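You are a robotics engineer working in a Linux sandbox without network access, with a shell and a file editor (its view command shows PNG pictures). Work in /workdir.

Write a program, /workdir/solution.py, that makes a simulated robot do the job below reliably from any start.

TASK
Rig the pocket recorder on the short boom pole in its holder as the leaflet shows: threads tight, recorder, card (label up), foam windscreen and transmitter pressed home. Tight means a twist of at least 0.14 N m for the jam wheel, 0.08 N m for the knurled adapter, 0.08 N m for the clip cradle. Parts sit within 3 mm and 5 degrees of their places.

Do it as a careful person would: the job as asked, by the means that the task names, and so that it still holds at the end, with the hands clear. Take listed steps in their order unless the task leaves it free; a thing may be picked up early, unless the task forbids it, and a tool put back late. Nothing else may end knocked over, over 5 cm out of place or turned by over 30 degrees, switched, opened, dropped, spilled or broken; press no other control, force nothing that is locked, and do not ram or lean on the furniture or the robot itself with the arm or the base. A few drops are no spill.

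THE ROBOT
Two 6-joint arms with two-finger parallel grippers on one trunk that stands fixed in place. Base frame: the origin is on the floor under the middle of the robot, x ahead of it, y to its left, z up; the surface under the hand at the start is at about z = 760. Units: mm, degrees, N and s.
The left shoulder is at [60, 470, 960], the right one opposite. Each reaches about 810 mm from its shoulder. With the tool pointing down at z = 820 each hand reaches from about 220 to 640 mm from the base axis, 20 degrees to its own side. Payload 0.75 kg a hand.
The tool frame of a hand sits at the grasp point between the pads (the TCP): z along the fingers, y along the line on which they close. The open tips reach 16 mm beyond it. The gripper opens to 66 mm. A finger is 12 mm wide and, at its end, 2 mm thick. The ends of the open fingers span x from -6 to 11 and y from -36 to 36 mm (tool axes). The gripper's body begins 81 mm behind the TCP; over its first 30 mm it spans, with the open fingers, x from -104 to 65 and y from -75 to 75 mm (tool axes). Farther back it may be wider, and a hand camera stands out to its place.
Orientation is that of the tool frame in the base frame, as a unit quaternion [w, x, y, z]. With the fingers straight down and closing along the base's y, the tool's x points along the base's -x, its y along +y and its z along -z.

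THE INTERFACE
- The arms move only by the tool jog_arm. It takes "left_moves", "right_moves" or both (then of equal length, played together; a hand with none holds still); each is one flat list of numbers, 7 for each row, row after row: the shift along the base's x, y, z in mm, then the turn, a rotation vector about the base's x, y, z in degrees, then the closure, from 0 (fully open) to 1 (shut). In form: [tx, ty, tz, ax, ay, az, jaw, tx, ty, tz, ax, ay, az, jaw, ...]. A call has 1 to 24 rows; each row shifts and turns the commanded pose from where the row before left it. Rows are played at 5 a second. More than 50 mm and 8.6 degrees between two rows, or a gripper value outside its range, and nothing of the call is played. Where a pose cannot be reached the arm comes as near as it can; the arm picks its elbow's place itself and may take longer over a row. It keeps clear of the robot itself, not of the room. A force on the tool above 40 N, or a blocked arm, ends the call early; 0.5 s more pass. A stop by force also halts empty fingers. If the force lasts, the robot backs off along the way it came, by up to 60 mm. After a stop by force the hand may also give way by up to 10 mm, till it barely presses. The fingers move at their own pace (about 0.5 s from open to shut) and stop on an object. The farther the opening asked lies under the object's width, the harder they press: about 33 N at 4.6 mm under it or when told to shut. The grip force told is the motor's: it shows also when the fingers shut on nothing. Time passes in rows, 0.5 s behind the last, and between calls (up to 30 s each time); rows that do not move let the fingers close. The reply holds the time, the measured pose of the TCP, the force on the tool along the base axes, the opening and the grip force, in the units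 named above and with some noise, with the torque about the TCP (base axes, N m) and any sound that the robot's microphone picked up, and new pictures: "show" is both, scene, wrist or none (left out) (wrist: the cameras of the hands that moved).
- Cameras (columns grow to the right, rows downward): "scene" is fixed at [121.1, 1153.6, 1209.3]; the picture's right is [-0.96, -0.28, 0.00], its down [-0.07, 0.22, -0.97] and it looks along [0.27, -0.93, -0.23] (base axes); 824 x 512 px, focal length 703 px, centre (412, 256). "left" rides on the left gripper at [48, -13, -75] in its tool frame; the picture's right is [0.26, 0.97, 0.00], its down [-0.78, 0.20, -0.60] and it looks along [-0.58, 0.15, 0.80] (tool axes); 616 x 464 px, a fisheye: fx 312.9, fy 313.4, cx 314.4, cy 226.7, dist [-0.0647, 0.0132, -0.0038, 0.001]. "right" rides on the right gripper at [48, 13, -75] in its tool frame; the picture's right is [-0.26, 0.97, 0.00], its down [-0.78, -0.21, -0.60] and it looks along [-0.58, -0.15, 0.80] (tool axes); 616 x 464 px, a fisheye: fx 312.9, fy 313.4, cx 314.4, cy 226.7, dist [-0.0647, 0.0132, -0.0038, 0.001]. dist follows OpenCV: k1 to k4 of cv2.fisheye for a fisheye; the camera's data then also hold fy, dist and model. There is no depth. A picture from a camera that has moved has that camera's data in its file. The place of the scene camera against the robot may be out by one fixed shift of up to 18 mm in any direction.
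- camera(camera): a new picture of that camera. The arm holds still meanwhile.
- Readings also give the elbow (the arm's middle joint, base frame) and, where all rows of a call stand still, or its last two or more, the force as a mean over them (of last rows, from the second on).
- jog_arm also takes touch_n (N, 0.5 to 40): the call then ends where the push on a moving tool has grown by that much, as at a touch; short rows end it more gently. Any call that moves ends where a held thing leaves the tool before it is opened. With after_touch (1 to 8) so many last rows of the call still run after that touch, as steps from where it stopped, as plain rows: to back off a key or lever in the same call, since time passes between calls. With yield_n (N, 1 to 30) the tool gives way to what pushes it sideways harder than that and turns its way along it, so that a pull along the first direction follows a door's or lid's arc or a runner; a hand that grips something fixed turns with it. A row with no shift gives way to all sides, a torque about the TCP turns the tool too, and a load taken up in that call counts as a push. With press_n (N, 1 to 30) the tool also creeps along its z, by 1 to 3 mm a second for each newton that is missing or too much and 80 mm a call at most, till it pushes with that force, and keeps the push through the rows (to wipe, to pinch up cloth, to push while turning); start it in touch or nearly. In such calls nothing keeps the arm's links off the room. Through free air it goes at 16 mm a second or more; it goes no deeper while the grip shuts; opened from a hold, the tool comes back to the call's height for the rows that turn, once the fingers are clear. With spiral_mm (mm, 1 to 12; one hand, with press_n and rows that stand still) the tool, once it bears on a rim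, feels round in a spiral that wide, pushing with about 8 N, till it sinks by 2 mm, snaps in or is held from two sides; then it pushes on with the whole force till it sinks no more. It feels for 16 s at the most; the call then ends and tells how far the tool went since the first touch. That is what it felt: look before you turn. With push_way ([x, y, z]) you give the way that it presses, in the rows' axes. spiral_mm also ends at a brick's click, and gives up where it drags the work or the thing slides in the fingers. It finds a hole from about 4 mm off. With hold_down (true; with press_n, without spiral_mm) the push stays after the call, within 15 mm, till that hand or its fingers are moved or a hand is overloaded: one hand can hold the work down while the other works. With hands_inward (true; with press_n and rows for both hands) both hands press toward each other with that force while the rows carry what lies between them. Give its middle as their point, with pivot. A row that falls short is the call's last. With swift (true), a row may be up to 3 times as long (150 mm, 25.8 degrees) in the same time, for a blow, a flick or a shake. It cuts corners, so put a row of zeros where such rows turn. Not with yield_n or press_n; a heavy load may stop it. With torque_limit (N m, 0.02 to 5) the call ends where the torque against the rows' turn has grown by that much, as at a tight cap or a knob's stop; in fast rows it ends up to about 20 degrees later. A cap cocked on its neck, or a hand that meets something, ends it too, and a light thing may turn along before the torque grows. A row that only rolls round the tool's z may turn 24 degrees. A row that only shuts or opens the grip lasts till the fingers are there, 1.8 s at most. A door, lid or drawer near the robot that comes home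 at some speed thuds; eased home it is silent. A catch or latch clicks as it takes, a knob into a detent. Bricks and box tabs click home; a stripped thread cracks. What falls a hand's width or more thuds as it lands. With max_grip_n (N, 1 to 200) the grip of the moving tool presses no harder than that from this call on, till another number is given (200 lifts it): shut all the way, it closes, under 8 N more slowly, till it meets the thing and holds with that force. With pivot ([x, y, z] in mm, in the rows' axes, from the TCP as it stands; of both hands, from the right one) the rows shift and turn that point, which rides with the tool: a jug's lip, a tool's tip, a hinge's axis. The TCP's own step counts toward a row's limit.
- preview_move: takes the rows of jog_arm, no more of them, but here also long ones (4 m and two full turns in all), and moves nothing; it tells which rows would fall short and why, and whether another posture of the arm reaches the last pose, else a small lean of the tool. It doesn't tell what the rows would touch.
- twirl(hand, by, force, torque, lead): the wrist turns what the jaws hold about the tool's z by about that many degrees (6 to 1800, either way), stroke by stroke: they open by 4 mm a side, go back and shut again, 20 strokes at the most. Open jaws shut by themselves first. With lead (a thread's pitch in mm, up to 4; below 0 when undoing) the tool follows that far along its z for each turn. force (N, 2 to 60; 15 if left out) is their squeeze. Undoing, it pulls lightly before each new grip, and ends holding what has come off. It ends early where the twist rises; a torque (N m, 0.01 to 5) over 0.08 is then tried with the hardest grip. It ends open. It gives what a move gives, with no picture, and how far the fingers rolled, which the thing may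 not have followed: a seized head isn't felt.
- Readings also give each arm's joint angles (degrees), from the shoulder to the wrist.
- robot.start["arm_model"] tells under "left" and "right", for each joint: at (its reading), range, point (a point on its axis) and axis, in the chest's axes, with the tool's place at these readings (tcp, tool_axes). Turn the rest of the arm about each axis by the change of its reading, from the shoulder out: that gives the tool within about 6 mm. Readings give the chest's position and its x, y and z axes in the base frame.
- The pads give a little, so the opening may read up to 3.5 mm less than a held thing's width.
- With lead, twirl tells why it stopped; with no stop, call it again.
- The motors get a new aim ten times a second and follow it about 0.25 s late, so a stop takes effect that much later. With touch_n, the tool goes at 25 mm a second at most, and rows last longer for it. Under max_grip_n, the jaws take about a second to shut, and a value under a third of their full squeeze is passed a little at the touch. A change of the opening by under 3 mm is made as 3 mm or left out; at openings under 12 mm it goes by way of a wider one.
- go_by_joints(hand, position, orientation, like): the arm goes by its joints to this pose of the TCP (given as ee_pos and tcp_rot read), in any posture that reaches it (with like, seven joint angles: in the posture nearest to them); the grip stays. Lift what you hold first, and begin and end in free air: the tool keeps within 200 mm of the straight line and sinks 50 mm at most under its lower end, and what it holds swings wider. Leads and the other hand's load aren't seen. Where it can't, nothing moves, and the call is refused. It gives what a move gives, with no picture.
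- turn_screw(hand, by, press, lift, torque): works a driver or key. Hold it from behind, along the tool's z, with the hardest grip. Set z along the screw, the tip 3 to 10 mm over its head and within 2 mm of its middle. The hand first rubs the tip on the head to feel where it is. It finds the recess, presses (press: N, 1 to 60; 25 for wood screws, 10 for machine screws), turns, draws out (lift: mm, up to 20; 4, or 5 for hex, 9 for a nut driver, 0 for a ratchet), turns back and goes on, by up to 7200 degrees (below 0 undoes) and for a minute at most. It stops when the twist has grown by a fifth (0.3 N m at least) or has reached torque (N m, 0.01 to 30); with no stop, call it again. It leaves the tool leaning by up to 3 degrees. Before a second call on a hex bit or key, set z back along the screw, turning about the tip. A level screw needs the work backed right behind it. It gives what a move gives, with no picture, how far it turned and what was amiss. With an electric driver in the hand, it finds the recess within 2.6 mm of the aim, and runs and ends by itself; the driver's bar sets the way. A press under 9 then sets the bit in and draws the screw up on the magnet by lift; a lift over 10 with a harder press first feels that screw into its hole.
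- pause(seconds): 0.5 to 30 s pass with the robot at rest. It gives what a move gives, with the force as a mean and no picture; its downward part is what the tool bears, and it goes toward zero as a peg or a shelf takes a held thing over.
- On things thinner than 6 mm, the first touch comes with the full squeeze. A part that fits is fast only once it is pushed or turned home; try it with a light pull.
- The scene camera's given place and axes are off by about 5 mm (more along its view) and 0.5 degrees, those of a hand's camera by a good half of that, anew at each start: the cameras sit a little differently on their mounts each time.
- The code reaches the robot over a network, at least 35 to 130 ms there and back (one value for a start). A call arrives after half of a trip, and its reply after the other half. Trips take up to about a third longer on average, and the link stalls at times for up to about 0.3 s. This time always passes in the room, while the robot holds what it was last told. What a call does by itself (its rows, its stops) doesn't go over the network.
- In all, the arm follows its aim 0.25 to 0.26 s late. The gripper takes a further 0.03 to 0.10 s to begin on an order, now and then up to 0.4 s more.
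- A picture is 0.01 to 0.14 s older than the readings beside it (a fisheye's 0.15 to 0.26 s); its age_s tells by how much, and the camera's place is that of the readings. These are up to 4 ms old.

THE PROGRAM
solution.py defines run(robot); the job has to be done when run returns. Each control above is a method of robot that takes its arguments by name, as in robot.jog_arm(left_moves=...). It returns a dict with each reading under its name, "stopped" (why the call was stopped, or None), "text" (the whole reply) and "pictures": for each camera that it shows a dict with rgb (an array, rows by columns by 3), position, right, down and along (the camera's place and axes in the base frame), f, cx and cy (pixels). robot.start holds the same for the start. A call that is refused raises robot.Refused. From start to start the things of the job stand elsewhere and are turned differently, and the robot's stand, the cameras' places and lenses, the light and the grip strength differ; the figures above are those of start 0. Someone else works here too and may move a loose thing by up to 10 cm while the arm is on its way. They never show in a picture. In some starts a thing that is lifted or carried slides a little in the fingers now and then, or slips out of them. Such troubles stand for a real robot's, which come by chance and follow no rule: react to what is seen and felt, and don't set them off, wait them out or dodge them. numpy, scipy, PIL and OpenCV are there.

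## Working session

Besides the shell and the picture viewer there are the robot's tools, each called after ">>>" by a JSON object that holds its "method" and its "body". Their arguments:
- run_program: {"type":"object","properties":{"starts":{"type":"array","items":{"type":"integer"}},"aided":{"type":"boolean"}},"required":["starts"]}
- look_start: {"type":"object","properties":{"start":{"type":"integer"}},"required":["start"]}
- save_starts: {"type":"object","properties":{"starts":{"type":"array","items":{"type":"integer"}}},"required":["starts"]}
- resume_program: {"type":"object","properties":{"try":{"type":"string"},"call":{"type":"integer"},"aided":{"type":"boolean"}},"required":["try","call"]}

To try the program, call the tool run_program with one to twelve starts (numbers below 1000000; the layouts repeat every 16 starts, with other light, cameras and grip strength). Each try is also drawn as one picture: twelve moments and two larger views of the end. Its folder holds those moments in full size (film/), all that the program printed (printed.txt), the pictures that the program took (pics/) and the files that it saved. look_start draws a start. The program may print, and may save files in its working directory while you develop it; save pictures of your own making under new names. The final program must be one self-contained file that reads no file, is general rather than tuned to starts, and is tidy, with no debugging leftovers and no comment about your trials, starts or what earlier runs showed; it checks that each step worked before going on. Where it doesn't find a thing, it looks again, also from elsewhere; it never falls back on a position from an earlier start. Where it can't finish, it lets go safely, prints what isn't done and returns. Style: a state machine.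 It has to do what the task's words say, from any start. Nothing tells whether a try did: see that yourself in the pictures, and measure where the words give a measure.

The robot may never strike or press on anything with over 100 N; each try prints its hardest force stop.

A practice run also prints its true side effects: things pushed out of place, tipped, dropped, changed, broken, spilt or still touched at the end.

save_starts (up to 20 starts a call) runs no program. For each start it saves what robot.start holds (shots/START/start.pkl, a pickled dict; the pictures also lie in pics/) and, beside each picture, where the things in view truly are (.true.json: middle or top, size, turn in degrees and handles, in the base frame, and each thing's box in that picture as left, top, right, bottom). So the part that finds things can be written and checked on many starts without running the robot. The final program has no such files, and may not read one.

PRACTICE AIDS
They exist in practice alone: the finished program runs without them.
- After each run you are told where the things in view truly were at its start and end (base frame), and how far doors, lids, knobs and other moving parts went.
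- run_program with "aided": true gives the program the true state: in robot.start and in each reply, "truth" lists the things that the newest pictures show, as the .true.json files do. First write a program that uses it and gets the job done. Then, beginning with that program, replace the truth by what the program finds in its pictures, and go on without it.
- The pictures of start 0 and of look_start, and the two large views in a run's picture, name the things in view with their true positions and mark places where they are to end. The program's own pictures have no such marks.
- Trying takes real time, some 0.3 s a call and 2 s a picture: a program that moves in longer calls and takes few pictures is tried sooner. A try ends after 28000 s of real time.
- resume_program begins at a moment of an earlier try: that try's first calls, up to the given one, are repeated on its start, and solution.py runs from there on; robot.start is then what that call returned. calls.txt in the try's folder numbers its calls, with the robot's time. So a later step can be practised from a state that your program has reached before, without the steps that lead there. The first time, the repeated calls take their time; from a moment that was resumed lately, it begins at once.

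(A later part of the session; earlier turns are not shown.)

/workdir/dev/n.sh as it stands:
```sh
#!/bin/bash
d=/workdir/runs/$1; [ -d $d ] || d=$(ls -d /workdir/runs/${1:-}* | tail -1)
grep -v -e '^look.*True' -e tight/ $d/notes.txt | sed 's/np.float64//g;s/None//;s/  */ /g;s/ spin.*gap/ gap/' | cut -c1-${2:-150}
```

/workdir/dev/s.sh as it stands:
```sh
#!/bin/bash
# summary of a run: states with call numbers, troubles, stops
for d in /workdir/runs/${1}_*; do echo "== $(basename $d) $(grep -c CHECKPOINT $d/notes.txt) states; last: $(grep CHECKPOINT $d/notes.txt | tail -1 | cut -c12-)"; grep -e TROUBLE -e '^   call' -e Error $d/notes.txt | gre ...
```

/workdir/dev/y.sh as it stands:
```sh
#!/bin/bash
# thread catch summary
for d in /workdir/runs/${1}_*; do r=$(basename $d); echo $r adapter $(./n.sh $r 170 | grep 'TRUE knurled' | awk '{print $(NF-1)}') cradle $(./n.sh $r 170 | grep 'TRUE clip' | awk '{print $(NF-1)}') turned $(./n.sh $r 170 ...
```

>>> {"method": "run_program", "body": {"starts": [48,49,50,51,52,53,54,55,56,57], "aided": true}}

```text
start 48: the program ran to its end; ended at 1834 s after 1212 calls; force stops 0; side effects: none; picture: runs/052_start48/film.png
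truly, at the start (base frame, mm): jam wheel middle [437.0, -171.0, 776.0], turned -14.0 degrees; knurled adapter middle [365.0, 81.0, 780.0], turned -100.0 degrees; clip cradle middle [408.0, 174.0, 790.0], turned -81.0 degrees; pocket recorder middle [422.0, -29.0, 786.0], turned -19.0 degrees; recorder card middle [388.0, -380.0, 789.0], turned -90.0 degrees; foam windscreen middle [538.0, -400.0, 792.0], turned -90.0 degrees; plug-in transmitter middle [375.0, -260.0, 779.0], turned -90.0 degrees; short boom pole middle [538.0, 58.0, 821.0], turned -180.0 degrees; work board middle [463.0, -100.0, 773.0], turned -90.0 degrees; fur windscreen middle [670.0, -180.0, 812.0], turned 12.0 degrees; leaflet middle [723.0, 184.0, 893.0], turned -88.0 degrees; card flap middle [772.0, -223.0, 836.0], turned to 0.9 degrees (shut 0.0, open 140.0); audio recorder middle [759.0, -212.0, 801.0], turned 12.0 degrees
truly, at the end (base frame, mm): jam wheel middle [539.0, -100.0, 861.0], turned 75.0 degrees; knurled adapter middle [539.0, -100.0, 878.0], turned -104.0 degrees; clip cradle middle [539.0, -98.0, 902.0], turned 180.0 degrees; pocket recorder middle [539.0, -109.0, 918.0], turned 179.0 degrees; recorder card middle [520.0, -132.0, 919.0], turned 89.0 degrees; foam windscreen middle [538.0, -189.0, 918.0], turned 179.0 degrees; plug-in transmitter middle [540.0, -41.0, 922.0], turned 179.0 degrees; rail clamp middle [670.0, -630.0, 798.0], slid to -0.0 (shut -35.0, open 135.0)
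truly, parts that move: card flap turns from 0 (shut) to 140 (open) degrees: 0.9 at the start, 0.9 to 0.9 on the way, 0.9 at the end; rail clamp slides from -35 (shut) to 135 (open) mm: -0 at the start, -0 to -0 on the way, -0 at the end; clapper stick turns from 0 (shut) to 45 (open) degrees: 0 at the start, 0 to 0 on the way, 0 at the end; big lock collar turns from 0 (shut) to 120 (open) degrees: 0 at the start, 0 to 0 on the way, 0 at the end; small lock collar turns from 0 (shut) to 120 (open) degrees: 0 at the start, 0 to 0 on the way, 0 at the end; cable tie strap turns from 0 (shut) to 80 (open) degrees: -0 at the start, -0 to -0 on the way, -0 at the end; lock wheel turns from 0 (shut) to 180 (open) degrees: 0 at the start, 0 to 0 on the way, 0 at the end; record key slides from 0 (shut) to 1 (open) mm: -0 at the start, -0 to -0 on the way, -0 at the end
The recorder is rigged.

start 49: the program ran to its end; ended at 1945 s after 1284 calls; force stops 0; side effects: none; picture: runs/052_start49/film.png
truly, at the start (base frame, mm): jam wheel middle [395.0, -178.0, 776.0], turned 3.0 degrees; knurled adapter middle [371.0, 249.0, 780.0], turned 47.0 degrees; clip cradle middle [382.0, 147.0, 791.0], turned 16.0 degrees; pocket recorder middle [455.0, -500.0, 786.0], turned 75.0 degrees; recorder card middle [338.0, -380.0, 789.0], turned -90.0 degrees; foam windscreen middle [488.0, -400.0, 792.0], turned -90.0 degrees; plug-in transmitter middle [325.0, -260.0, 779.0], turned -90.0 degrees; short boom pole middle [488.0, 57.0, 821.0], turned 180.0 degrees; work board middle [413.0, -100.0, 773.0], turned -90.0 degrees; fur windscreen middle [633.0, -142.0, 812.0], turned 12.0 degrees
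truly, at the end (base frame, mm): jam wheel middle [490.0, -97.0, 861.0], turned 7.0 degrees; knurled adapter middle [490.0, -97.0, 878.0], turned 154.0 degrees; clip cradle middle [490.0, -95.0, 902.0], turned -180.0 degrees; pocket recorder middle [490.0, -106.0, 918.0], turned 180.0 degrees; recorder card middle [471.0, -129.0, 919.0], turned 90.0 degrees; foam windscreen middle [490.0, -186.0, 918.0], turned 180.0 degrees; plug-in transmitter middle [490.0, -38.0, 922.0], turned 180.0 degrees; rail clamp middle [620.0, -630.0, 798.0], slid to -0.0 (shut -35.0, open 135.0); clapperboard middle [666.0, 608.0, 770.0], turned -81.0 degrees
truly, parts that move: rail clamp slides from -35 (shut) to 135 (open) mm: -0 at the start, -0 to -0 on the way, -0 at the end; cable tie strap turns from 0 (shut) to 80 (open) degrees: -0 at the start, -0 to -0 on the way, -0 at the end; lock wheel turns from 0 (shut) to 180 (open) degrees: 0 at the start, 0 to 0 on the way, 0 at the end; small lock collar turns from 0 (shut) to 120 (open) degrees: 0 at the start, 0 to 0 on the way, 0 at the end; card flap turns from 0 (shut) to 140 (open) degrees: 0.9 at the start, 0.9 to 0.9 on the way, 0.9 at the end; desk stand clutch turns from 0 (shut) to 120 (open) degrees: 0 at the start, 0 to 0 on the way, 0 at the end; desk stand column slides from 0 (shut) to 65 (open) mm: -0 at the start, -0 to -0 on the way, -0 at the end; red wing screw turns from 0 (shut) to 120 (open) degrees: 0 at the start, 0 to 0 on the way, 0 at the end
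start the adapter: the adapter is no longer where it was
press the card home: the card is not home
set on the foam: the foam did not go into its place
set on the foam: the foam did not go into its place
The recorder is rigged.

start 50: the program ran to its end; ended at 2624 s after 1667 calls; force stops 0; side effects: none; picture: runs/052_start50/film.png
truly, at the start (base frame, mm): jam wheel middle [328.0, 138.0, 776.0], turned -132.0 degrees; knurled adapter middle [340.0, -85.0, 780.0], turned -173.0 degrees; clip cradle middle [346.0, 280.0, 790.0], turned -90.0 degrees; pocket recorder middle [471.0, -148.0, 786.0], turned 24.0 degrees; recorder card middle [338.0, -280.0, 789.0], turned -90.0 degrees; foam windscreen middle [488.0, -300.0, 792.0], turned -90.0 degrees; plug-in transmitter middle [325.0, -160.0, 779.0], turned -90.0 degrees; work board middle [413.0, 0.0, 773.0], turned -90.0 degrees; short boom pole middle [488.0, 157.0, 821.0], turned 180.0 degrees; fur windscreen middle [633.0, -55.0, 812.0], turned 13.0 degrees; leaflet middle [680.0, 311.0, 893.0], turned -87.0 degrees; level rocker middle [708.0, -86.0, 837.0], turned to -0.0 degrees (shut 0.0, open 8.0); audio recorder middle [723.0, -85.0, 801.0], turned 13.0 degrees; card flap middle [736.0, -96.0, 836.0], turned to 0.9 degrees (shut 0.0, open 140.0); record key middle [731.0, -108.0, 821.0], slid to -0.0 (shut 0.0, open 1.0); play key middle [730.0, -108.0, 801.0], slid to -0.0 (shut 0.0, open 1.0)
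truly, at the end (base frame, mm): jam wheel middle [489.0, 3.0, 861.0], turned -51.0 degrees; knurled adapter middle [489.0, 3.0, 878.0], turned -164.0 degrees; clip cradle middle [489.0, 5.0, 902.0], turned -179.0 degrees; pocket recorder middle [489.0, -6.0, 918.0], turned -180.0 degrees; recorder card middle [470.0, -29.0, 919.0], turned 91.0 degrees; foam windscreen middle [489.0, -86.0, 918.0], turned 0.0 degrees; plug-in transmitter middle [488.0, 62.0, 922.0], turned -180.0 degrees
truly, parts that move: level rocker turns from 0 (shut) to 8 (open) degrees: -0 at the start, -0 to -0 on the way, -0 at the end; card flap turns from 0 (shut) to 140 (open) degrees: 0.9 at the start, 0.9 to 0.9 on the way, 0.9 at the end; record key slides from 0 (shut) to 1 (open) mm: -0 at the start, -0 to -0 on the way, -0 at the end; play key slides from 0 (shut) to 1 (open) mm: -0 at the start, -0 to -0 on the way, -0 at the end; rail clamp slides from -35 (shut) to 135 (open) mm: -0 at the start, -0 to -0 on the way, -0 at the end; clapper stick turns from 0 (shut) to 45 (open) degrees: 0 at the start, 0 to 0 on the way, 0 at the end; lock wheel turns from 0 (shut) to 180 (open) degrees: 0 at the start, 0 to 0 on the way, 0 at the end; cable tie strap turns from 0 (shut) to 80 (open) degrees: -0 at the start, -0 to -0 on the way, -0 at the end
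set on the foam: the foam did not go into its place
set on the foam: the foam did not go into its place
press the foam home: the foam was not seen in its place
The recorder is rigged.

start 51: the program ran to its end; ended at 1470 s after 930 calls; force stops 0; side effects: none; picture: runs/052_start51/film.png
truly, at the start (base frame, mm): jam wheel middle [368.0, -124.0, 776.0], turned 106.0 degrees; knurled adapter middle [397.0, -190.0, 780.0], turned 5.0 degrees; clip cradle middle [360.0, 206.0, 791.0], turned -140.0 degrees; pocket recorder middle [391.0, -541.0, 786.0], turned 76.0 degrees; recorder card middle [338.0, -430.0, 789.0], turned -90.0 degrees; foam windscreen middle [488.0, -450.0, 792.0], turned -90.0 degrees; plug-in transmitter middle [325.0, -310.0, 779.0], turned -90.0 degrees; short boom pole middle [488.0, 7.0, 821.0], turned 180.0 degrees; work board middle [413.0, -150.0, 773.0], turned -90.0 degrees; fur windscreen middle [657.0, -197.0, 812.0], turned 14.0 degrees; leaflet middle [698.0, 169.0, 893.0], turned -86.0 degrees
truly, at the end (base frame, mm): jam wheel middle [489.0, -150.0, 861.0], turned 106.0 degrees; knurled adapter middle [489.0, -150.0, 878.0], turned -71.0 degrees; clip cradle middle [489.0, -148.0, 902.0], turned 180.0 degrees; pocket recorder middle [489.0, -159.0, 918.0], turned 180.0 degrees; recorder card middle [470.0, -182.0, 919.0], turned 90.0 degrees; foam windscreen middle [489.0, -239.0, 918.0], turned 180.0 degrees; plug-in transmitter middle [490.0, -91.0, 922.0], turned 179.0 degrees; rail clamp middle [620.0, -680.0, 798.0], slid to -0.0 (shut -35.0, open 135.0); clapperboard middle [663.0, 554.0, 770.0], turned -79.0 degrees
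truly, parts that move: rail clamp slides from -35 (shut) to 135 (open) mm: -0 at the start, -0 to -0 on the way, -0 at the end; big lock collar turns from 0 (shut) to 120 (open) degrees: 0 at the start, 0 to 0 on the way, 0 at the end; cable tie strap turns from 0 (shut) to 80 (open) degrees: -0 at the start, -0 to -0 on the way, -0 at the end; lock wheel turns from 0 (shut) to 180 (open) degrees: 0 at the start, 0 to 0 on the way, 0 at the end; desk stand clutch turns from 0 (shut) to 120 (open) degrees: 0 at the start, 0 to 0 on the way, 0 at the end; desk stand column slides from 0 (shut) to 65 (open) mm: -0 at the start, -0 to -0 on the way, -0 at the end; record key slides from 0 (shut) to 1 (open) mm: -0 at the start, -0 to -0 on the way, -0 at the end; play key slides from 0 (shut) to 1 (open) mm: -0 at the start, -0 to -0 on the way, -0 at the end
The recorder is rigged.

start 52: the program ran to its end; ended at 3660 s after 2170 calls; force stops 0; side effects: none; picture: runs/052_start52/film.png
truly, at the start (base frame, mm): jam wheel middle [335.0, 183.0, 776.0], turned -141.0 degrees; knurled adapter middle [260.0, 136.0, 780.0], turned 18.0 degrees; clip cradle middle [276.0, 324.0, 791.0], turned -11.0 degrees; pocket recorder middle [414.0, -220.0, 786.0], turned 142.0 degrees; recorder card middle [288.0, -330.0, 789.0], turned -90.0 degrees; foam windscreen middle [438.0, -350.0, 792.0], turned -90.0 degrees; plug-in transmitter middle [275.0, -210.0, 779.0], turned -90.0 degrees; short boom pole middle [438.0, 107.0, 821.0], turned 180.0 degrees; work board middle [363.0, -50.0, 773.0], turned -90.0 degrees; leaflet middle [624.0, 291.0, 893.0], turned -88.0 degrees; fur windscreen middle [570.0, -73.0, 812.0], turned 12.0 degrees
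truly, at the end (base frame, mm): jam wheel middle [440.0, -49.0, 861.0], turned -74.0 degrees; knurled adapter middle [440.0, -49.0, 878.0], turned -6.0 degrees; clip cradle middle [440.0, -47.0, 902.0], turned -180.0 degrees; pocket recorder middle [440.0, -58.0, 918.0], turned 180.0 degrees; recorder card middle [421.0, -81.0, 919.0], turned 90.0 degrees; foam windscreen middle [440.0, -138.0, 918.0], turned 180.0 degrees; plug-in transmitter middle [440.0, 11.0, 922.0], turned -180.0 degrees; rail clamp middle [570.0, -580.0, 798.0], slid to -0.0 (shut -35.0, open 135.0); desk stand clutch middle [610.0, -810.0, 886.0], turned to 0.0 degrees (shut 0.0, open 120.0); clapperboard middle [603.0, 677.0, 770.0], turned -81.0 degrees; leaflet middle [624.0, 291.0, 893.0], turned -88.0 degrees
truly, parts that move: rail clamp slides from -35 (shut) to 135 (open) mm: -0 at the start, -0 to -0 on the way, -0 at the end; big lock collar turns from 0 (shut) to 120 (open) degrees: 0 at the start, 0 to 0 on the way, 0 at the end; small lock collar turns from 0 (shut) to 120 (open) degrees: 0 at the start, 0 to 0 on the way, 0 at the end; cable tie strap turns from 0 (shut) to 80 (open) degrees: -0 at the start, -0 to -0 on the way, -0 at the end; lock wheel turns from 0 (shut) to 180 (open) degrees: 0 at the start, 0 to 0 on the way, 0 at the end; card flap turns from 0 (shut) to 140 (open) degrees: 0.9 at the start, 0.9 to 0.9 on the way, 0.9 at the end; red wing screw turns from 0 (shut) to 120 (open) degrees: 0 at the start, 0 to 0 on the way, 0 at the end; desk stand clutch turns from 0 (shut) to 120 (open) degrees: 0 at the start, 0 to 0 on the way, 0 at the end
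set on the foam: the foam did not go into its place
set on the foam: the foam did not go into its place
press the foam home: the foam was not seen in its place
set on the foam: no grip reaches the foam
set on the foam: no free way
while setting down: no free way
press the transmitter home: the transmitter was not seen in its place
set in the transmitter: the transmitter did not go into its place
set in the transmitter: the transmitter did not go into its place
The recorder is rigged.

start 53: the program ran to its end; ended at 1795 s after 1193 calls; force stops 0; side effects: none; picture: runs/052_start53/film.png
truly, at the start (base frame, mm): jam wheel middle [310.0, 80.0, 776.0], turned -45.0 degrees; knurled adapter middle [401.0, 350.0, 780.0], turned 24.0 degrees; clip cradle middle [346.0, 280.0, 790.0], turned -90.0 degrees; pocket recorder middle [344.0, -36.0, 786.0], turned -72.0 degrees; recorder card middle [338.0, -280.0, 789.0], turned -90.0 degrees; foam windscreen middle [488.0, -300.0, 792.0], turned -90.0 degrees; plug-in transmitter middle [325.0, -160.0, 779.0], turned -90.0 degrees; work board middle [413.0, 0.0, 773.0], turned -90.0 degrees; short boom pole middle [488.0, 157.0, 821.0], turned 180.0 degrees; fur windscreen middle [615.0, -88.0, 812.0], turned 10.0 degrees; level rocker middle [688.0, -123.0, 837.0], turned to -0.0 degrees (shut 0.0, open 8.0); audio recorder middle [703.0, -122.0, 801.0], turned 10.0 degrees; card flap middle [715.0, -133.0, 836.0], turned to 0.9 degrees (shut 0.0, open 140.0); leaflet middle [680.0, 275.0, 893.0], turned -90.0 degrees; lock wheel middle [721.0, -71.0, 800.0], turned to 0.0 degrees (shut 0.0, open 180.0); recorder cradle middle [727.0, -117.0, 800.0], turned 10.0 degrees
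truly, at the end (base frame, mm): jam wheel middle [488.0, 0.0, 861.0], turned -61.0 degrees; clip cradle middle [488.0, 2.0, 902.0], turned 180.0 degrees; pocket recorder middle [488.0, -9.0, 918.0], turned 180.0 degrees; recorder card middle [469.0, -32.0, 919.0], turned 90.0 degrees; foam windscreen middle [488.0, -89.0, 918.0], turned 180.0 degrees; plug-in transmitter middle [489.0, 60.0, 922.0], turned 180.0 degrees; rail clamp middle [620.0, -530.0, 798.0], slid to -0.0 (shut -35.0, open 135.0); red wing screw middle [620.0, -587.0, 796.0], turned to 0.0 degrees (shut 0.0, open 120.0); desk stand clutch middle [660.0, -760.0, 886.0], turned to 0.0 degrees (shut 0.0, open 120.0); desk stand column middle [660.0, -760.0, 868.0], slid to -0.0 (shut 0.0, open 65.0)
truly, parts that move: level rocker turns from 0 (shut) to 8 (open) degrees: -0 at the start, -0 to -0 on the way, -0 at the end; card flap turns from 0 (shut) to 140 (open) degrees: 0.9 at the start, 0.9 to 0.9 on the way, 0.9 at the end; lock wheel turns from 0 (shut) to 180 (open) degrees: 0 at the start, 0 to 0 on the way, 0 at the end; rail clamp slides from -35 (shut) to 135 (open) mm: -0 at the start, -0 to -0 on the way, -0 at the end; red wing screw turns from 0 (shut) to 120 (open) degrees: 0 at the start, 0 to 0 on the way, 0 at the end; desk stand clutch turns from 0 (shut) to 120 (open) degrees: 0 at the start, 0 to 0 on the way, 0 at the end; big lock collar turns from 0 (shut) to 120 (open) degrees: 0 at the start, 0 to 0 on the way, 0 at the end; cable tie strap turns from 0 (shut) to 80 (open) degrees: -0 at the start, -0 to -0 on the way, -0 at the end
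start the adapter: the adapter slipped out of the fingers
The recorder is rigged.

start 54: the program ran to its end; ended at 1462 s after 965 calls; force stops 0; side effects: none; picture: runs/052_start54/film.png
truly, at the start (base frame, mm): jam wheel middle [323.0, -220.0, 776.0], turned -96.0 degrees; knurled adapter middle [352.0, 64.0, 780.0], turned 8.0 degrees; clip cradle middle [359.0, 142.0, 790.0], turned -86.0 degrees; pocket recorder middle [469.0, -306.0, 786.0], turned 23.0 degrees; recorder card middle [338.0, -430.0, 789.0], turned -90.0 degrees; foam windscreen middle [488.0, -450.0, 792.0], turned -90.0 degrees; plug-in transmitter middle [325.0, -310.0, 779.0], turned -90.0 degrees; short boom pole middle [488.0, 8.0, 821.0], turned -180.0 degrees; work board middle [413.0, -150.0, 773.0], turned -90.0 degrees; fur windscreen middle [625.0, -177.0, 812.0], turned 11.0 degrees; leaflet middle [684.0, 187.0, 893.0], turned -89.0 degrees
truly, at the end (base frame, mm): jam wheel middle [489.0, -150.0, 861.0], turned 166.0 degrees; knurled adapter middle [489.0, -150.0, 878.0], turned -177.0 degrees; clip cradle middle [489.0, -147.0, 902.0], turned -180.0 degrees; pocket recorder middle [489.0, -158.0, 918.0], turned 180.0 degrees; recorder card middle [470.0, -182.0, 919.0], turned 90.0 degrees; foam windscreen middle [489.0, -239.0, 918.0], turned 180.0 degrees; plug-in transmitter middle [490.0, -90.0, 922.0], turned 180.0 degrees; rail clamp middle [620.0, -680.0, 798.0], slid to -0.0 (shut -35.0, open 135.0); clapperboard middle [668.0, 573.0, 770.0], turned -82.0 degrees
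truly, parts that move: clapper stick turns from 0 (shut) to 45 (open) degrees: 0 at the start, 0 to 0 on the way, 0 at the end; rail clamp slides from -35 (shut) to 135 (open) mm: -0 at the start, -0 to -0 on the way, -0 at the end; small lock collar turns from 0 (shut) to 120 (open) degrees: 0 at the start, 0 to 0 on the way, 0 at the end; big lock collar turns from 0 (shut) to 120 (open) degrees: 0 at the start, 0 to 0 on the way, 0 at the end; lock wheel turns from 0 (shut) to 180 (open) degrees: 0 at the start, 0 to 0 on the way, 0 at the end; cable tie strap turns from 0 (shut) to 80 (open) degrees: -0 at the start, -0 to -0 on the way, -0 at the end; level rocker turns from 0 (shut) to 8 (open) degrees: -0 at the start, -0 to -0 on the way, -0 at the end; red wing screw turns from 0 (shut) to 120 (open) degrees: 0 at the start, 0 to 0 on the way, 0 at the end
The recorder is rigged.

start 55: the program ran to its end; ended at 1523 s after 1002 calls; force stops 0; side effects: none; picture: runs/052_start55/film.png
truly, at the start (base frame, mm): jam wheel middle [325.0, 307.0, 776.0], turned -74.0 degrees; knurled adapter middle [328.0, 252.0, 780.0], turned -83.0 degrees; clip cradle middle [361.0, 25.0, 791.0], turned 137.0 degrees; pocket recorder middle [416.0, -212.0, 786.0], turned -152.0 degrees; recorder card middle [338.0, -330.0, 789.0], turned -90.0 degrees; foam windscreen middle [488.0, -350.0, 792.0], turned -90.0 degrees; plug-in transmitter middle [325.0, -210.0, 779.0], turned -90.0 degrees; short boom pole middle [488.0, 108.0, 821.0], turned -180.0 degrees; work board middle [413.0, -50.0, 773.0], turned -90.0 degrees; fur windscreen middle [617.0, -95.0, 812.0], turned 10.0 degrees; level rocker middle [690.0, -129.0, 837.0], turned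 to -0.0 degrees (shut 0.0, open 8.0); record key middle [713.0, -152.0, 821.0], slid to -0.0 (shut 0.0, open 1.0); card flap middle [718.0, -140.0, 836.0], turned to 0.9 degrees (shut 0.0, open 140.0); play key middle [712.0, -152.0, 801.0], slid to -0.0 (shut 0.0, open 1.0); audio recorder middle [705.0, -129.0, 801.0], turned 10.0 degrees; stop key middle [711.0, -153.0, 781.0], slid to -0.0 (shut 0.0, open 1.0)
truly, at the end (base frame, mm): jam wheel middle [490.0, -49.0, 861.0], turned -164.0 degrees; knurled adapter middle [490.0, -49.0, 878.0], turned 77.0 degrees; clip cradle middle [490.0, -46.0, 902.0], turned -179.0 degrees; pocket recorder middle [490.0, -57.0, 918.0], turned -180.0 degrees; recorder card middle [471.0, -81.0, 919.0], turned 90.0 degrees; foam windscreen middle [490.0, -138.0, 918.0], turned -180.0 degrees; plug-in transmitter middle [490.0, 11.0, 922.0], turned -180.0 degrees; rail clamp middle [620.0, -580.0, 798.0], slid to -0.0 (shut -35.0, open 135.0); red wing screw middle [620.0, -637.0, 796.0], turned to 0.0 degrees (shut 0.0, open 120.0); desk stand clutch middle [660.0, -810.0, 886.0], turned to 0.0 degrees (shut 0.0, open 120.0); desk stand column middle [660.0, -810.0, 868.0], slid to -0.0 (shut 0.0, open 65.0)
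truly, parts that move: level rocker turns from 0 (shut) to 8 (open) degrees: -0 at the start, -0 to -0 on the way, -0 at the end; record key slides from 0 (shut) to 1 (open) mm: -0 at the start, -0 to -0 on the way, -0 at the end; card flap turns from 0 (shut) to 140 (open) degrees: 0.9 at the start, 0.9 to 0.9 on the way, 0.9 at the end; play key slides from 0 (shut) to 1 (open) mm: -0 at the start, -0 to -0 on the way, -0 at the end; stop key slides from 0 (shut) to 1 (open) mm: -0 at the start, -0 to -0 on the way, -0 at the end; rail clamp slides from -35 (shut) to 135 (open) mm: -0 at the start, -0 to -0 on the way, -0 at the end; red wing screw turns from 0 (shut) to 120 (open) degrees: 0 at the start, 0 to 0 on the way, 0 at the end; clapper stick turns from 0 (shut) to 45 (open) degrees: 0 at the start, 0 to 0 on the way, 0 at the end
The recorder is rigged.

start 56: the program ran to its end; ended at 1679 s after 1048 calls; force stops 0; side effects: none; picture: runs/052_start56/film.png
truly, at the start (base frame, mm): jam wheel middle [312.0, 169.0, 776.0], turned -129.0 degrees; knurled adapter middle [401.0, 98.0, 780.0], turned -113.0 degrees; clip cradle middle [356.0, 304.0, 791.0], turned -153.0 degrees; pocket recorder middle [449.0, -101.0, 786.0], turned -105.0 degrees; recorder card middle [338.0, -180.0, 789.0], turned -90.0 degrees; foam windscreen middle [488.0, -200.0, 792.0], turned -90.0 degrees; plug-in transmitter middle [325.0, -60.0, 779.0], turned -90.0 degrees; short boom pole middle [488.0, 258.0, 821.0], turned -180.0 degrees; leaflet middle [690.0, 424.0, 893.0], turned -86.0 degrees; work board middle [413.0, 100.0, 773.0], turned -90.0 degrees; fur windscreen middle [652.0, 58.0, 812.0], turned 14.0 degrees
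truly, at the end (base frame, mm): jam wheel middle [489.0, 99.0, 861.0], turned 125.0 degrees; knurled adapter middle [489.0, 99.0, 878.0], turned 148.0 degrees; clip cradle middle [489.0, 101.0, 902.0], turned 180.0 degrees; pocket recorder middle [489.0, 90.0, 918.0], turned 180.0 degrees; recorder card middle [470.0, 67.0, 919.0], turned 90.0 degrees; foam windscreen middle [488.0, 10.0, 918.0], turned 180.0 degrees; plug-in transmitter middle [489.0, 158.0, 922.0], turned 180.0 degrees; desk stand clutch middle [660.0, -660.0, 886.0], turned to 0.0 degrees (shut 0.0, open 120.0); desk stand column middle [660.0, -660.0, 868.0], slid to -0.0 (shut 0.0, open 65.0); rail clamp middle [620.0, -430.0, 798.0], slid to -0.0 (shut -35.0, open 135.0); short boom pole middle [489.0, 256.0, 821.0], turned 180.0 degrees; leaflet middle [690.0, 424.0, 893.0], turned -86.0 degrees; desk stand middle [660.0, -660.0, 816.0], turned -90.0 degrees
truly, parts that move: desk stand clutch turns from 0 (shut) to 120 (open) degrees: 0 at the start, 0 to 0 on the way, 0 at the end; desk stand column slides from 0 (shut) to 65 (open) mm: -0 at the start, -0 to -0 on the way, -0 at the end; rail clamp slides from -35 (shut) to 135 (open) mm: -0 at the start, -0 to -0 on the way, -0 at the end; lock wheel turns from 0 (shut) to 180 (open) degrees: 0 at the start, 0 to 0 on the way, 0 at the end; red wing screw turns from 0 (shut) to 120 (open) degrees: 0 at the start, 0 to 0 on the way, 0 at the end; card flap turns from 0 (shut) to 140 (open) degrees: 0.9 at the start, 0.9 to 0.9 on the way, 0.9 at the end; cable tie strap turns from 0 (shut) to 80 (open) degrees: -0 at the start, -0 to -0 on the way, -0 at the end; small lock collar turns from 0 (shut) to 120 (open) degrees: 0 at the start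, 0 to 0 on the way, 0 at the end
The recorder is rigged.

start 57: the program ran to its end; ended at 1551 s after 1001 calls; force stops 0; side effects: none; picture: runs/052_start57/film.png
truly, at the start (base frame, mm): jam wheel middle [324.0, -268.0, 776.0], turned 143.0 degrees; knurled adapter middle [305.0, -195.0, 780.0], turned 99.0 degrees; clip cradle middle [312.0, 143.0, 791.0], turned -40.0 degrees; pocket recorder middle [398.0, -386.0, 786.0], turned 71.0 degrees; recorder card middle [288.0, -480.0, 789.0], turned -90.0 degrees; foam windscreen middle [438.0, -500.0, 792.0], turned -90.0 degrees; plug-in transmitter middle [275.0, -360.0, 779.0], turned -90.0 degrees; short boom pole middle [438.0, -42.0, 821.0], turned -180.0 degrees; work board middle [363.0, -200.0, 773.0], turned -90.0 degrees; fur windscreen middle [565.0, -288.0, 812.0], turned 10.0 degrees; level rocker middle [638.0, -322.0, 837.0], turned to -0.0 degrees (shut 0.0, open 8.0); leaflet middle [630.0, 75.0, 893.0], turned -90.0 degrees; card flap middle [665.0, -333.0, 836.0], turned to 0.9 degrees (shut 0.0, open 140.0); record key middle [660.0, -345.0, 821.0], slid to -0.0 (shut 0.0, open 1.0); audio recorder middle [653.0, -322.0, 801.0], turned 10.0 degrees; play key middle [659.0, -346.0, 801.0], slid to -0.0 (shut 0.0, open 1.0)
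truly, at the end (base frame, mm): jam wheel middle [439.0, -200.0, 861.0], turned -168.0 degrees; knurled adapter middle [439.0, -200.0, 878.0], turned -143.0 degrees; clip cradle middle [439.0, -197.0, 902.0], turned 180.0 degrees; pocket recorder middle [439.0, -208.0, 918.0], turned 179.0 degrees; recorder card middle [419.0, -231.0, 919.0], turned 90.0 degrees; foam windscreen middle [438.0, -288.0, 918.0], turned 179.0 degrees; plug-in transmitter middle [439.0, -140.0, 922.0], turned 179.0 degrees; rail clamp middle [570.0, -730.0, 798.0], slid to -0.0 (shut -35.0, open 135.0); fur windscreen middle [565.0, -288.0, 812.0], turned 10.0 degrees; clapperboard middle [620.0, 461.0, 770.0], turned -83.0 degrees; level rocker middle [638.0, -322.0, 837.0], turned to -0.0 degrees (shut 0.0, open 8.0); record key middle [660.0, -345.0, 821.0], slid to -0.0 (shut 0.0, open 1.0); work board middle [363.0, -200.0, 773.0], turned -90.0 degrees
truly, parts that move: level rocker turns from 0 (shut) to 8 (open) degrees: -0 at the start, -0 to -0 on the way, -0 at the end; card flap turns from 0 (shut) to 140 (open) degrees: 0.9 at the start, 0.9 to 0.9 on the way, 0.9 at the end; record key slides from 0 (shut) to 1 (open) mm: -0 at the start, -0 to -0 on the way, -0 at the end; play key slides from 0 (shut) to 1 (open) mm: -0 at the start, -0 to -0 on the way, -0 at the end; rail clamp slides from -35 (shut) to 135 (open) mm: -0 at the start, -0 to -0 on the way, -0 at the end; red wing screw turns from 0 (shut) to 120 (open) degrees: 0 at the start, 0 to 0 on the way, 0 at the end; clapper stick turns from 0 (shut) to 45 (open) degrees: 0 at the start, 0 to 0 on the way, 0 at the end; big lock collar turns from 0 (shut) to 120 (open) degrees: 0 at the start, 0 to 0 on the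 way, 0 at the end
start the adapter: the adapter has slid in the fingers
The recorder is rigged.
```

```bash
cd /workdir/dev; ./s.sh 052; ./y.sh 052
```

```text
== 052_start48 17 states; last: 1186 leave the rig tight t=1797
== 052_start49 21 states; last: 1261 leave the rig tight t=1912
TROUBLE 274 start the adapter the adapter is no longer where it was 
TROUBLE 803 press the card home the card is not home 
TROUBLE 977 set on the foam the foam did not go into its place 
TROUBLE 1073 set on the foam the foam did not go into its place 
== 052_start50 21 states; last: 1641 leave the rig tight t=2584
TROUBLE 1056 set on the foam the foam did not go into its place 
TROUBLE 1147 set on the foam the foam did not go into its place 
   call 1301 jog_arm None ['heard: thud']
TROUBLE 1323 press the foam home the foam was not seen in its place 
== 052_start51 17 states; last: 906 leave the rig tight t=1431
== 052_start52 27 states; last: 2144 leave the rig tight t=3621
TROUBLE 910 set on the foam the foam did not go into its place 
TROUBLE 1015 set on the foam the foam did not go into its place 
   call 1134 jog_arm None ['heard: thud']
TROUBLE 1154 press the foam home the foam was not seen in its place 
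TROUBLE 1187 set on the foam no grip reaches the foam 
TROUBLE 1396 set on the foam no free way 
   call 1565 jog_arm None ['heard: thud']
TROUBLE 1626 press the transmitter home the transmitter was not seen in its place 
TROUBLE 1921 set in the transmitter the transmitter did not go into its place 
TROUBLE 2018 set in the transmitter the transmitter did not go into its place 
== 052_start53 18 states; last: 1166 leave the rig tight t=1751
   call 306 jog_arm stopped in row 7 (left hand): the held thing left the tool
TROUBLE 307 start the adapter the adapter slipped out of the fingers 
== 052_start54 17 states; last: 943 leave the rig tight t=1428
== 052_start55 17 states; last: 978 leave the rig tight t=1488
== 052_start56 17 states; last: 1023 leave the rig tight t=1642
== 052_start57 18 states; last: 977 leave the rig tight t=1514
TROUBLE 275 start the adapter the adapter has slid in the fingers 
052_start48 adapter -151.0 -104.0 -104.0 cradle 121.0 180.0 180.0 180.0 180.0 180.0 turned 5
052_start49 adapter -144.0 91.0 154.0 154.0 cradle 120.0 -180.0 -180.0 -179.0 -178.0 -178.0 -178.0 turned 3
052_start50 adapter 149.0 -164.0 -164.0 cradle 120.0 -180.0 -179.0 -179.0 -168.0 -168.0 -168.0 turned 3
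052_start51 adapter -129.0 -71.0 -71.0 cradle 120.0 180.0 180.0 -179.0 180.0 -180.0 turned 3
052_start52 adapter -68.0 -7.0 -6.0 cradle 120.0 -180.0 -180.0 -179.0 -143.0 -142.0 -141.0 -143.0 turned 3
052_start53 adapter 10.0 13.0 61.0 61.0 cradle 120.0 180.0 180.0 180.0 180.0 -180.0 turned 4
052_start54 adapter 125.0 -177.0 -177.0 cradle 120.0 -180.0 -180.0 -180.0 -180.0 -179.0 turned 3
052_start55 adapter 28.0 77.0 77.0 cradle 120.0 -180.0 -179.0 -179.0 -179.0 -179.0 turned 3
052_start56 adapter 90.0 148.0 148.0 cradle 120.0 180.0 180.0 180.0 -180.0 -180.0 turned 3
052_start57 adapter -38.0 159.0 -143.0 -143.0 cradle 120.0 180.0 180.0 180.0 180.0 -180.0 turned 3
```

```bash
cd /workdir/dev; ./n.sh 052_start49 170 | awk '/CHECKPOINT.*set on the foam/,/TROUBLE 977/' | head -70
```

```text
CHECKPOINT 867 set on the foam t=1321
find foam 244 (array([ 98.3, -301.5, 21.4]), array([0., 1., 0.]), 0.56, 'TRUTH [-1.7 -1.4 0.8] tilt 88/90')
squarely 0.65
front 0.23506355
plan foam right grip [ 0. -1. -0.2] [ 0. -0.2 1. ] 58.0 direct 
refit foam [-0.4 -0.3 0. 0.8 0.5 -0.5] 0.72 1.0 TRUTH [-1.7 -1.1 0.2] tilt 89/90
take foam [ 0.1 -0.6 -0. -0.1 0.5 -0.1] [-4.1 -0.7 0.8]
inspect foam [-0.4 -0.5 -2.4 -0.1 -0. 0.3] 0.72 0.73 38.2 TRUTH [-0.5 -1.7 0.2] tilt 89/90
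inspect foam [-0.4 0.9 0.6 0.3 0.1 -0.1] 0.63 0.71 38.2 TRUTH [-0.4 -1.7 1.3] tilt 90/89
sight [ 0.4 0.7 0.4 -0.2 -0. 0. ] 0.52 0.99
inspect foam [ 0.3 -0.6 -0.4 -0.3 -0. 0.1] 0.64 0.73 38.2 TRUTH [-0.2 -1.9 1.2] tilt 90/90
sight [ 0. 0.1 0.1 -0.1 -0. 0. ] 0.55 0.97
inspect foam [-0.1 0.1 0.2 0.8 0. 0. ] 0.59 0.72 38.2 TRUTH [-1.3 -2.3 0.9] tilt 90/90
sight [ 0. 0.1 0.1 -0. -0. 0. ] 0.55 0.98
near 903 [ 0.6 -0.1 27.6 0.3 -0.6 1.2] F [3.1 1.2 0.1] 38.2
enter 0 0 904 [-0.9 0.1 27. 0.5 -0.6 0.7] F [-1.8 -1.3 -1.4] 38.4
enter 0.75 0 905 [-1. 0.2 26.7 0.5 -0.3 0.9] F [-0.1 -1.2 0.4] 38.4
enter 2.5 0 906 [-0.7 -0.1 26.6 0.5 -0.3 1. ] F [ 0.2 -2. -0.4] 38.4
enter 2.5 1 907 [-0.6 -0.3 26.5 0.4 -0.2 1.1] F [ 1. -4.3 1.5] 38.4
enter 2.5 2 908 [ 0.4 -0.1 26.2 0.3 -0.7 1.3] F [ 1.4 -1.6 -0.6] 38.4
enter 3.5 1 909 [-0.7 -0.1 26.2 0.3 -0.3 1.2] F [ 1.9 -2.9 0.8] 38.2
enter 3.5 0 910 [-0.7 -0.2 26.1 0.3 -0.5 1.1] F [-1. -4.6 -0.2] 38.2
inspect foam [ 0. 0.3 -0. 0.2 -0.1 0.1] 0.61 0.73 38.2 TRUTH [-0.5 -2.3 1.2] tilt 90/90
sight [-0. 0. 0. 0. -0. 0.] 0.55 0.98
inspect foam [ 0.2 -0.4 -0.2 0.1 -0.1 0.1] 0.57 0.73 38.2 TRUTH [-0.5 -1.3 0.7] tilt 91/89
sight [ 0. 0. 0.1 0. -0. 0. ] 0.53 0.98
near 925 [-0.3 -0.2 27.2 1.9 -0.2 0.5] F [-0.5 -0.2 -0.9] 38.2
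enter 0 0 926 [ 0.5 -0.2 26.5 2.1 -0.3 0.7] F [ 0.3 -1. 0. ] 38.4
enter 0 0 927 [ 0.8 -0.2 26.5 2.2 -0.3 0.8] F [3.6 1.2 0.5] 38.4
enter 0.75 0 928 [ 0.9 0.2 26.4 2.4 -0.2 0.7] F [4.2 0. 1.1] 38.2
enter 2.5 0 929 [ 0.8 0.2 26.2 2.5 -0.1 0.7] F [ 4. -1.5 0.3] 38.4
enter 2.5 1 930 [ 0.1 -0.1 26.1 2.6 0.1 0.7] F [ 4.6 -1.4 0.7] 38.4
enter 2.5 2 931 [ 0.8 -0.3 26.4 2.6 -0. 0.9] F [ 3. -2.2 -1.1] 38.4
enter 3.5 1 932 [ 0.3 -0.4 26.2 2.8 0.2 0.9] F [ 1. -2.6 -1.3] 38.2
enter 3.5 0 933 [ 0.3 -0.5 26.2 2.8 0.1 0.8] F [ 0. -4. 0.1] 38.2
inspect foam [-0.1 0.6 0.2 0.3 -0. 0.1] 0.63 0.73 38.2 TRUTH [-0.6 -2.4 0.4] tilt 90/91
sight [-1.1 -0.2 -0.1 0. 0. 0.1] 0.42 0.99
inspect foam [ 0.1 -0.3 -0. 0. 0. 0.1] 0.53 0.72 38.2 TRUTH [-0.7 -1.6 0.2] tilt 90/91
sight [ 0.1 -0.1 -0. 0. 0. 0.1] 0.43 0.98
near 945 [-0.3 -0.6 28.8 -0.6 -0.7 2.1] F [2.1 1. 0.1] 38.2
enter 0 0 946 [ 0.8 -1.2 27.7 -1.2 -0.9 2.8] F [-2.4 -2.5 -1. ] 38.2
enter 0 0 947 [-0.5 -1.3 27.6 -1.2 -0.8 2.5] F [ 0.1 -0.3 0.1] 38.4
enter 0.75 0 948 [-0.1 -1.1 27.4 -1.1 -0.8 2.6] F [ 0.1 -2.2 1.3] 38.4
enter 2.5 0 949 [ 0.4 -1.4 27. -1. -0.9 2.7] F [ 0.8 -2.7 -1.1] 38.2
enter 2.5 1 950 [ 0.6 -1.3 27. -0.9 -0.8 2.7] F [ 2.3 -2.5 0.3] 38.4
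enter 2.5 2 951 [ 1.6 -1.3 27. -0.9 -1.1 2.9] F [-0.2 -3.5 0.2] 38.4
enter 3.5 1 952 [ 0.4 -0.8 26.7 -0.7 -0.9 2.7] F [-1.5 -4.6 0. ] 38.4
enter 3.5 0 953 [ 0.4 -0.7 26.7 -0.7 -0.9 2.6] F [ 0.1 -4.1 -0.1] 38.2
inspect foam [-0.1 0.4 0.1 0.3 0. 0.1] 0.64 0.72 38.2 TRUTH [-0.3 -2.3 0.4] tilt 90/90
sight [-0.1 -0.2 -0.1 -0. 0. 0.1] 0.44 0.98
inspect foam [ 0.1 -0.5 -0.1 0.1 -0. -0. ] 0.61 0.72 38.2 TRUTH [-0.5 -1.5 -0.2] tilt 90/91
sight [ 0.1 -0.2 -0.1 -0. 0. 0.1] 0.46 0.98
near 967 [ 1.1 2.5 29.7 1. -0.2 1.2] F [-1.2 -1.4 0.3] 38.2
enter 0 0 968 [ 4.2 3.1 26.9 0.2 -0.4 2.6] F [ 0.7 -1.6 0.7] 38.4
enter 0 0 969 [ 2.7 1.8 27.4 -1.3 -0.6 2.8] F [-1.7 -2.8 -1.1] 38.2
enter 0.75 0 970 [ 1.3 1.6 27.4 -1.4 -0.6 2.5] F [-1.3 -1.5 -1.9] 38.4
enter 2.5 0 971 [ 1. 1.8 27. -1.3 -0.5 2.4] F [-4.4 -4.8 -2. ] 38.4
enter 2.5 1 972 [ 3.5 1.4 27.2 -2.2 -0.7 3.4] F [ 0.4 -3.4 -0.5] 38.2
enter 2.5 2 973 [ 3.5 1.5 27.2 -2.5 -1.1 3.4] F [ 0.2 -3.5 -0.7] 38.4
enter 3.5 1 974 [ 2.1 1.4 26.8 -2.5 -1. 3.1] F [ 0. -4.9 -0.8] 38.4
enter 3.5 0 975 [ 1.8 1.5 26.7 -2.5 -1. 3. ] F [ 0.5 -4. -0.7] 38.2
TROUBLE 977 set on the foam the foam did not go into its place 
CHECKPOINT 978 set on the foam t=1493
inspect foam [-0.2 1. 0.3 0.1 -0.1 -0.1] 0.66 0.72 38.2 TRUTH [-0.5 -1.9 0.9] tilt 90/91
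sight [ 0.4 -0. 0. -0. 0. 0.2] 0.5 1.0
inspect foam [ 0.2 -0. -0.2 1. -0. 0.2] 0.64 0.73 38.2 TRUTH [-0.2 -2.2 1. ] tilt 91/91
sight [ 0.3 0.3 0.2 0. -0. 0.2] 0.54 0.94
inspect foam [ 0.2 -0.7 -0.2 -0.4 -0.3 -0. ] 0.65 0.73 38.2 TRUTH [-0. -1.9 0.5] tilt 90/91
sight [-0. -0.5 -0.1 -0. -0. 0.2] 0.55 0.98
near 994 [ 0.5 0. 31.9 0.5 -0.1 0.8] F [1.6 0.1 0.3] 38.2
```

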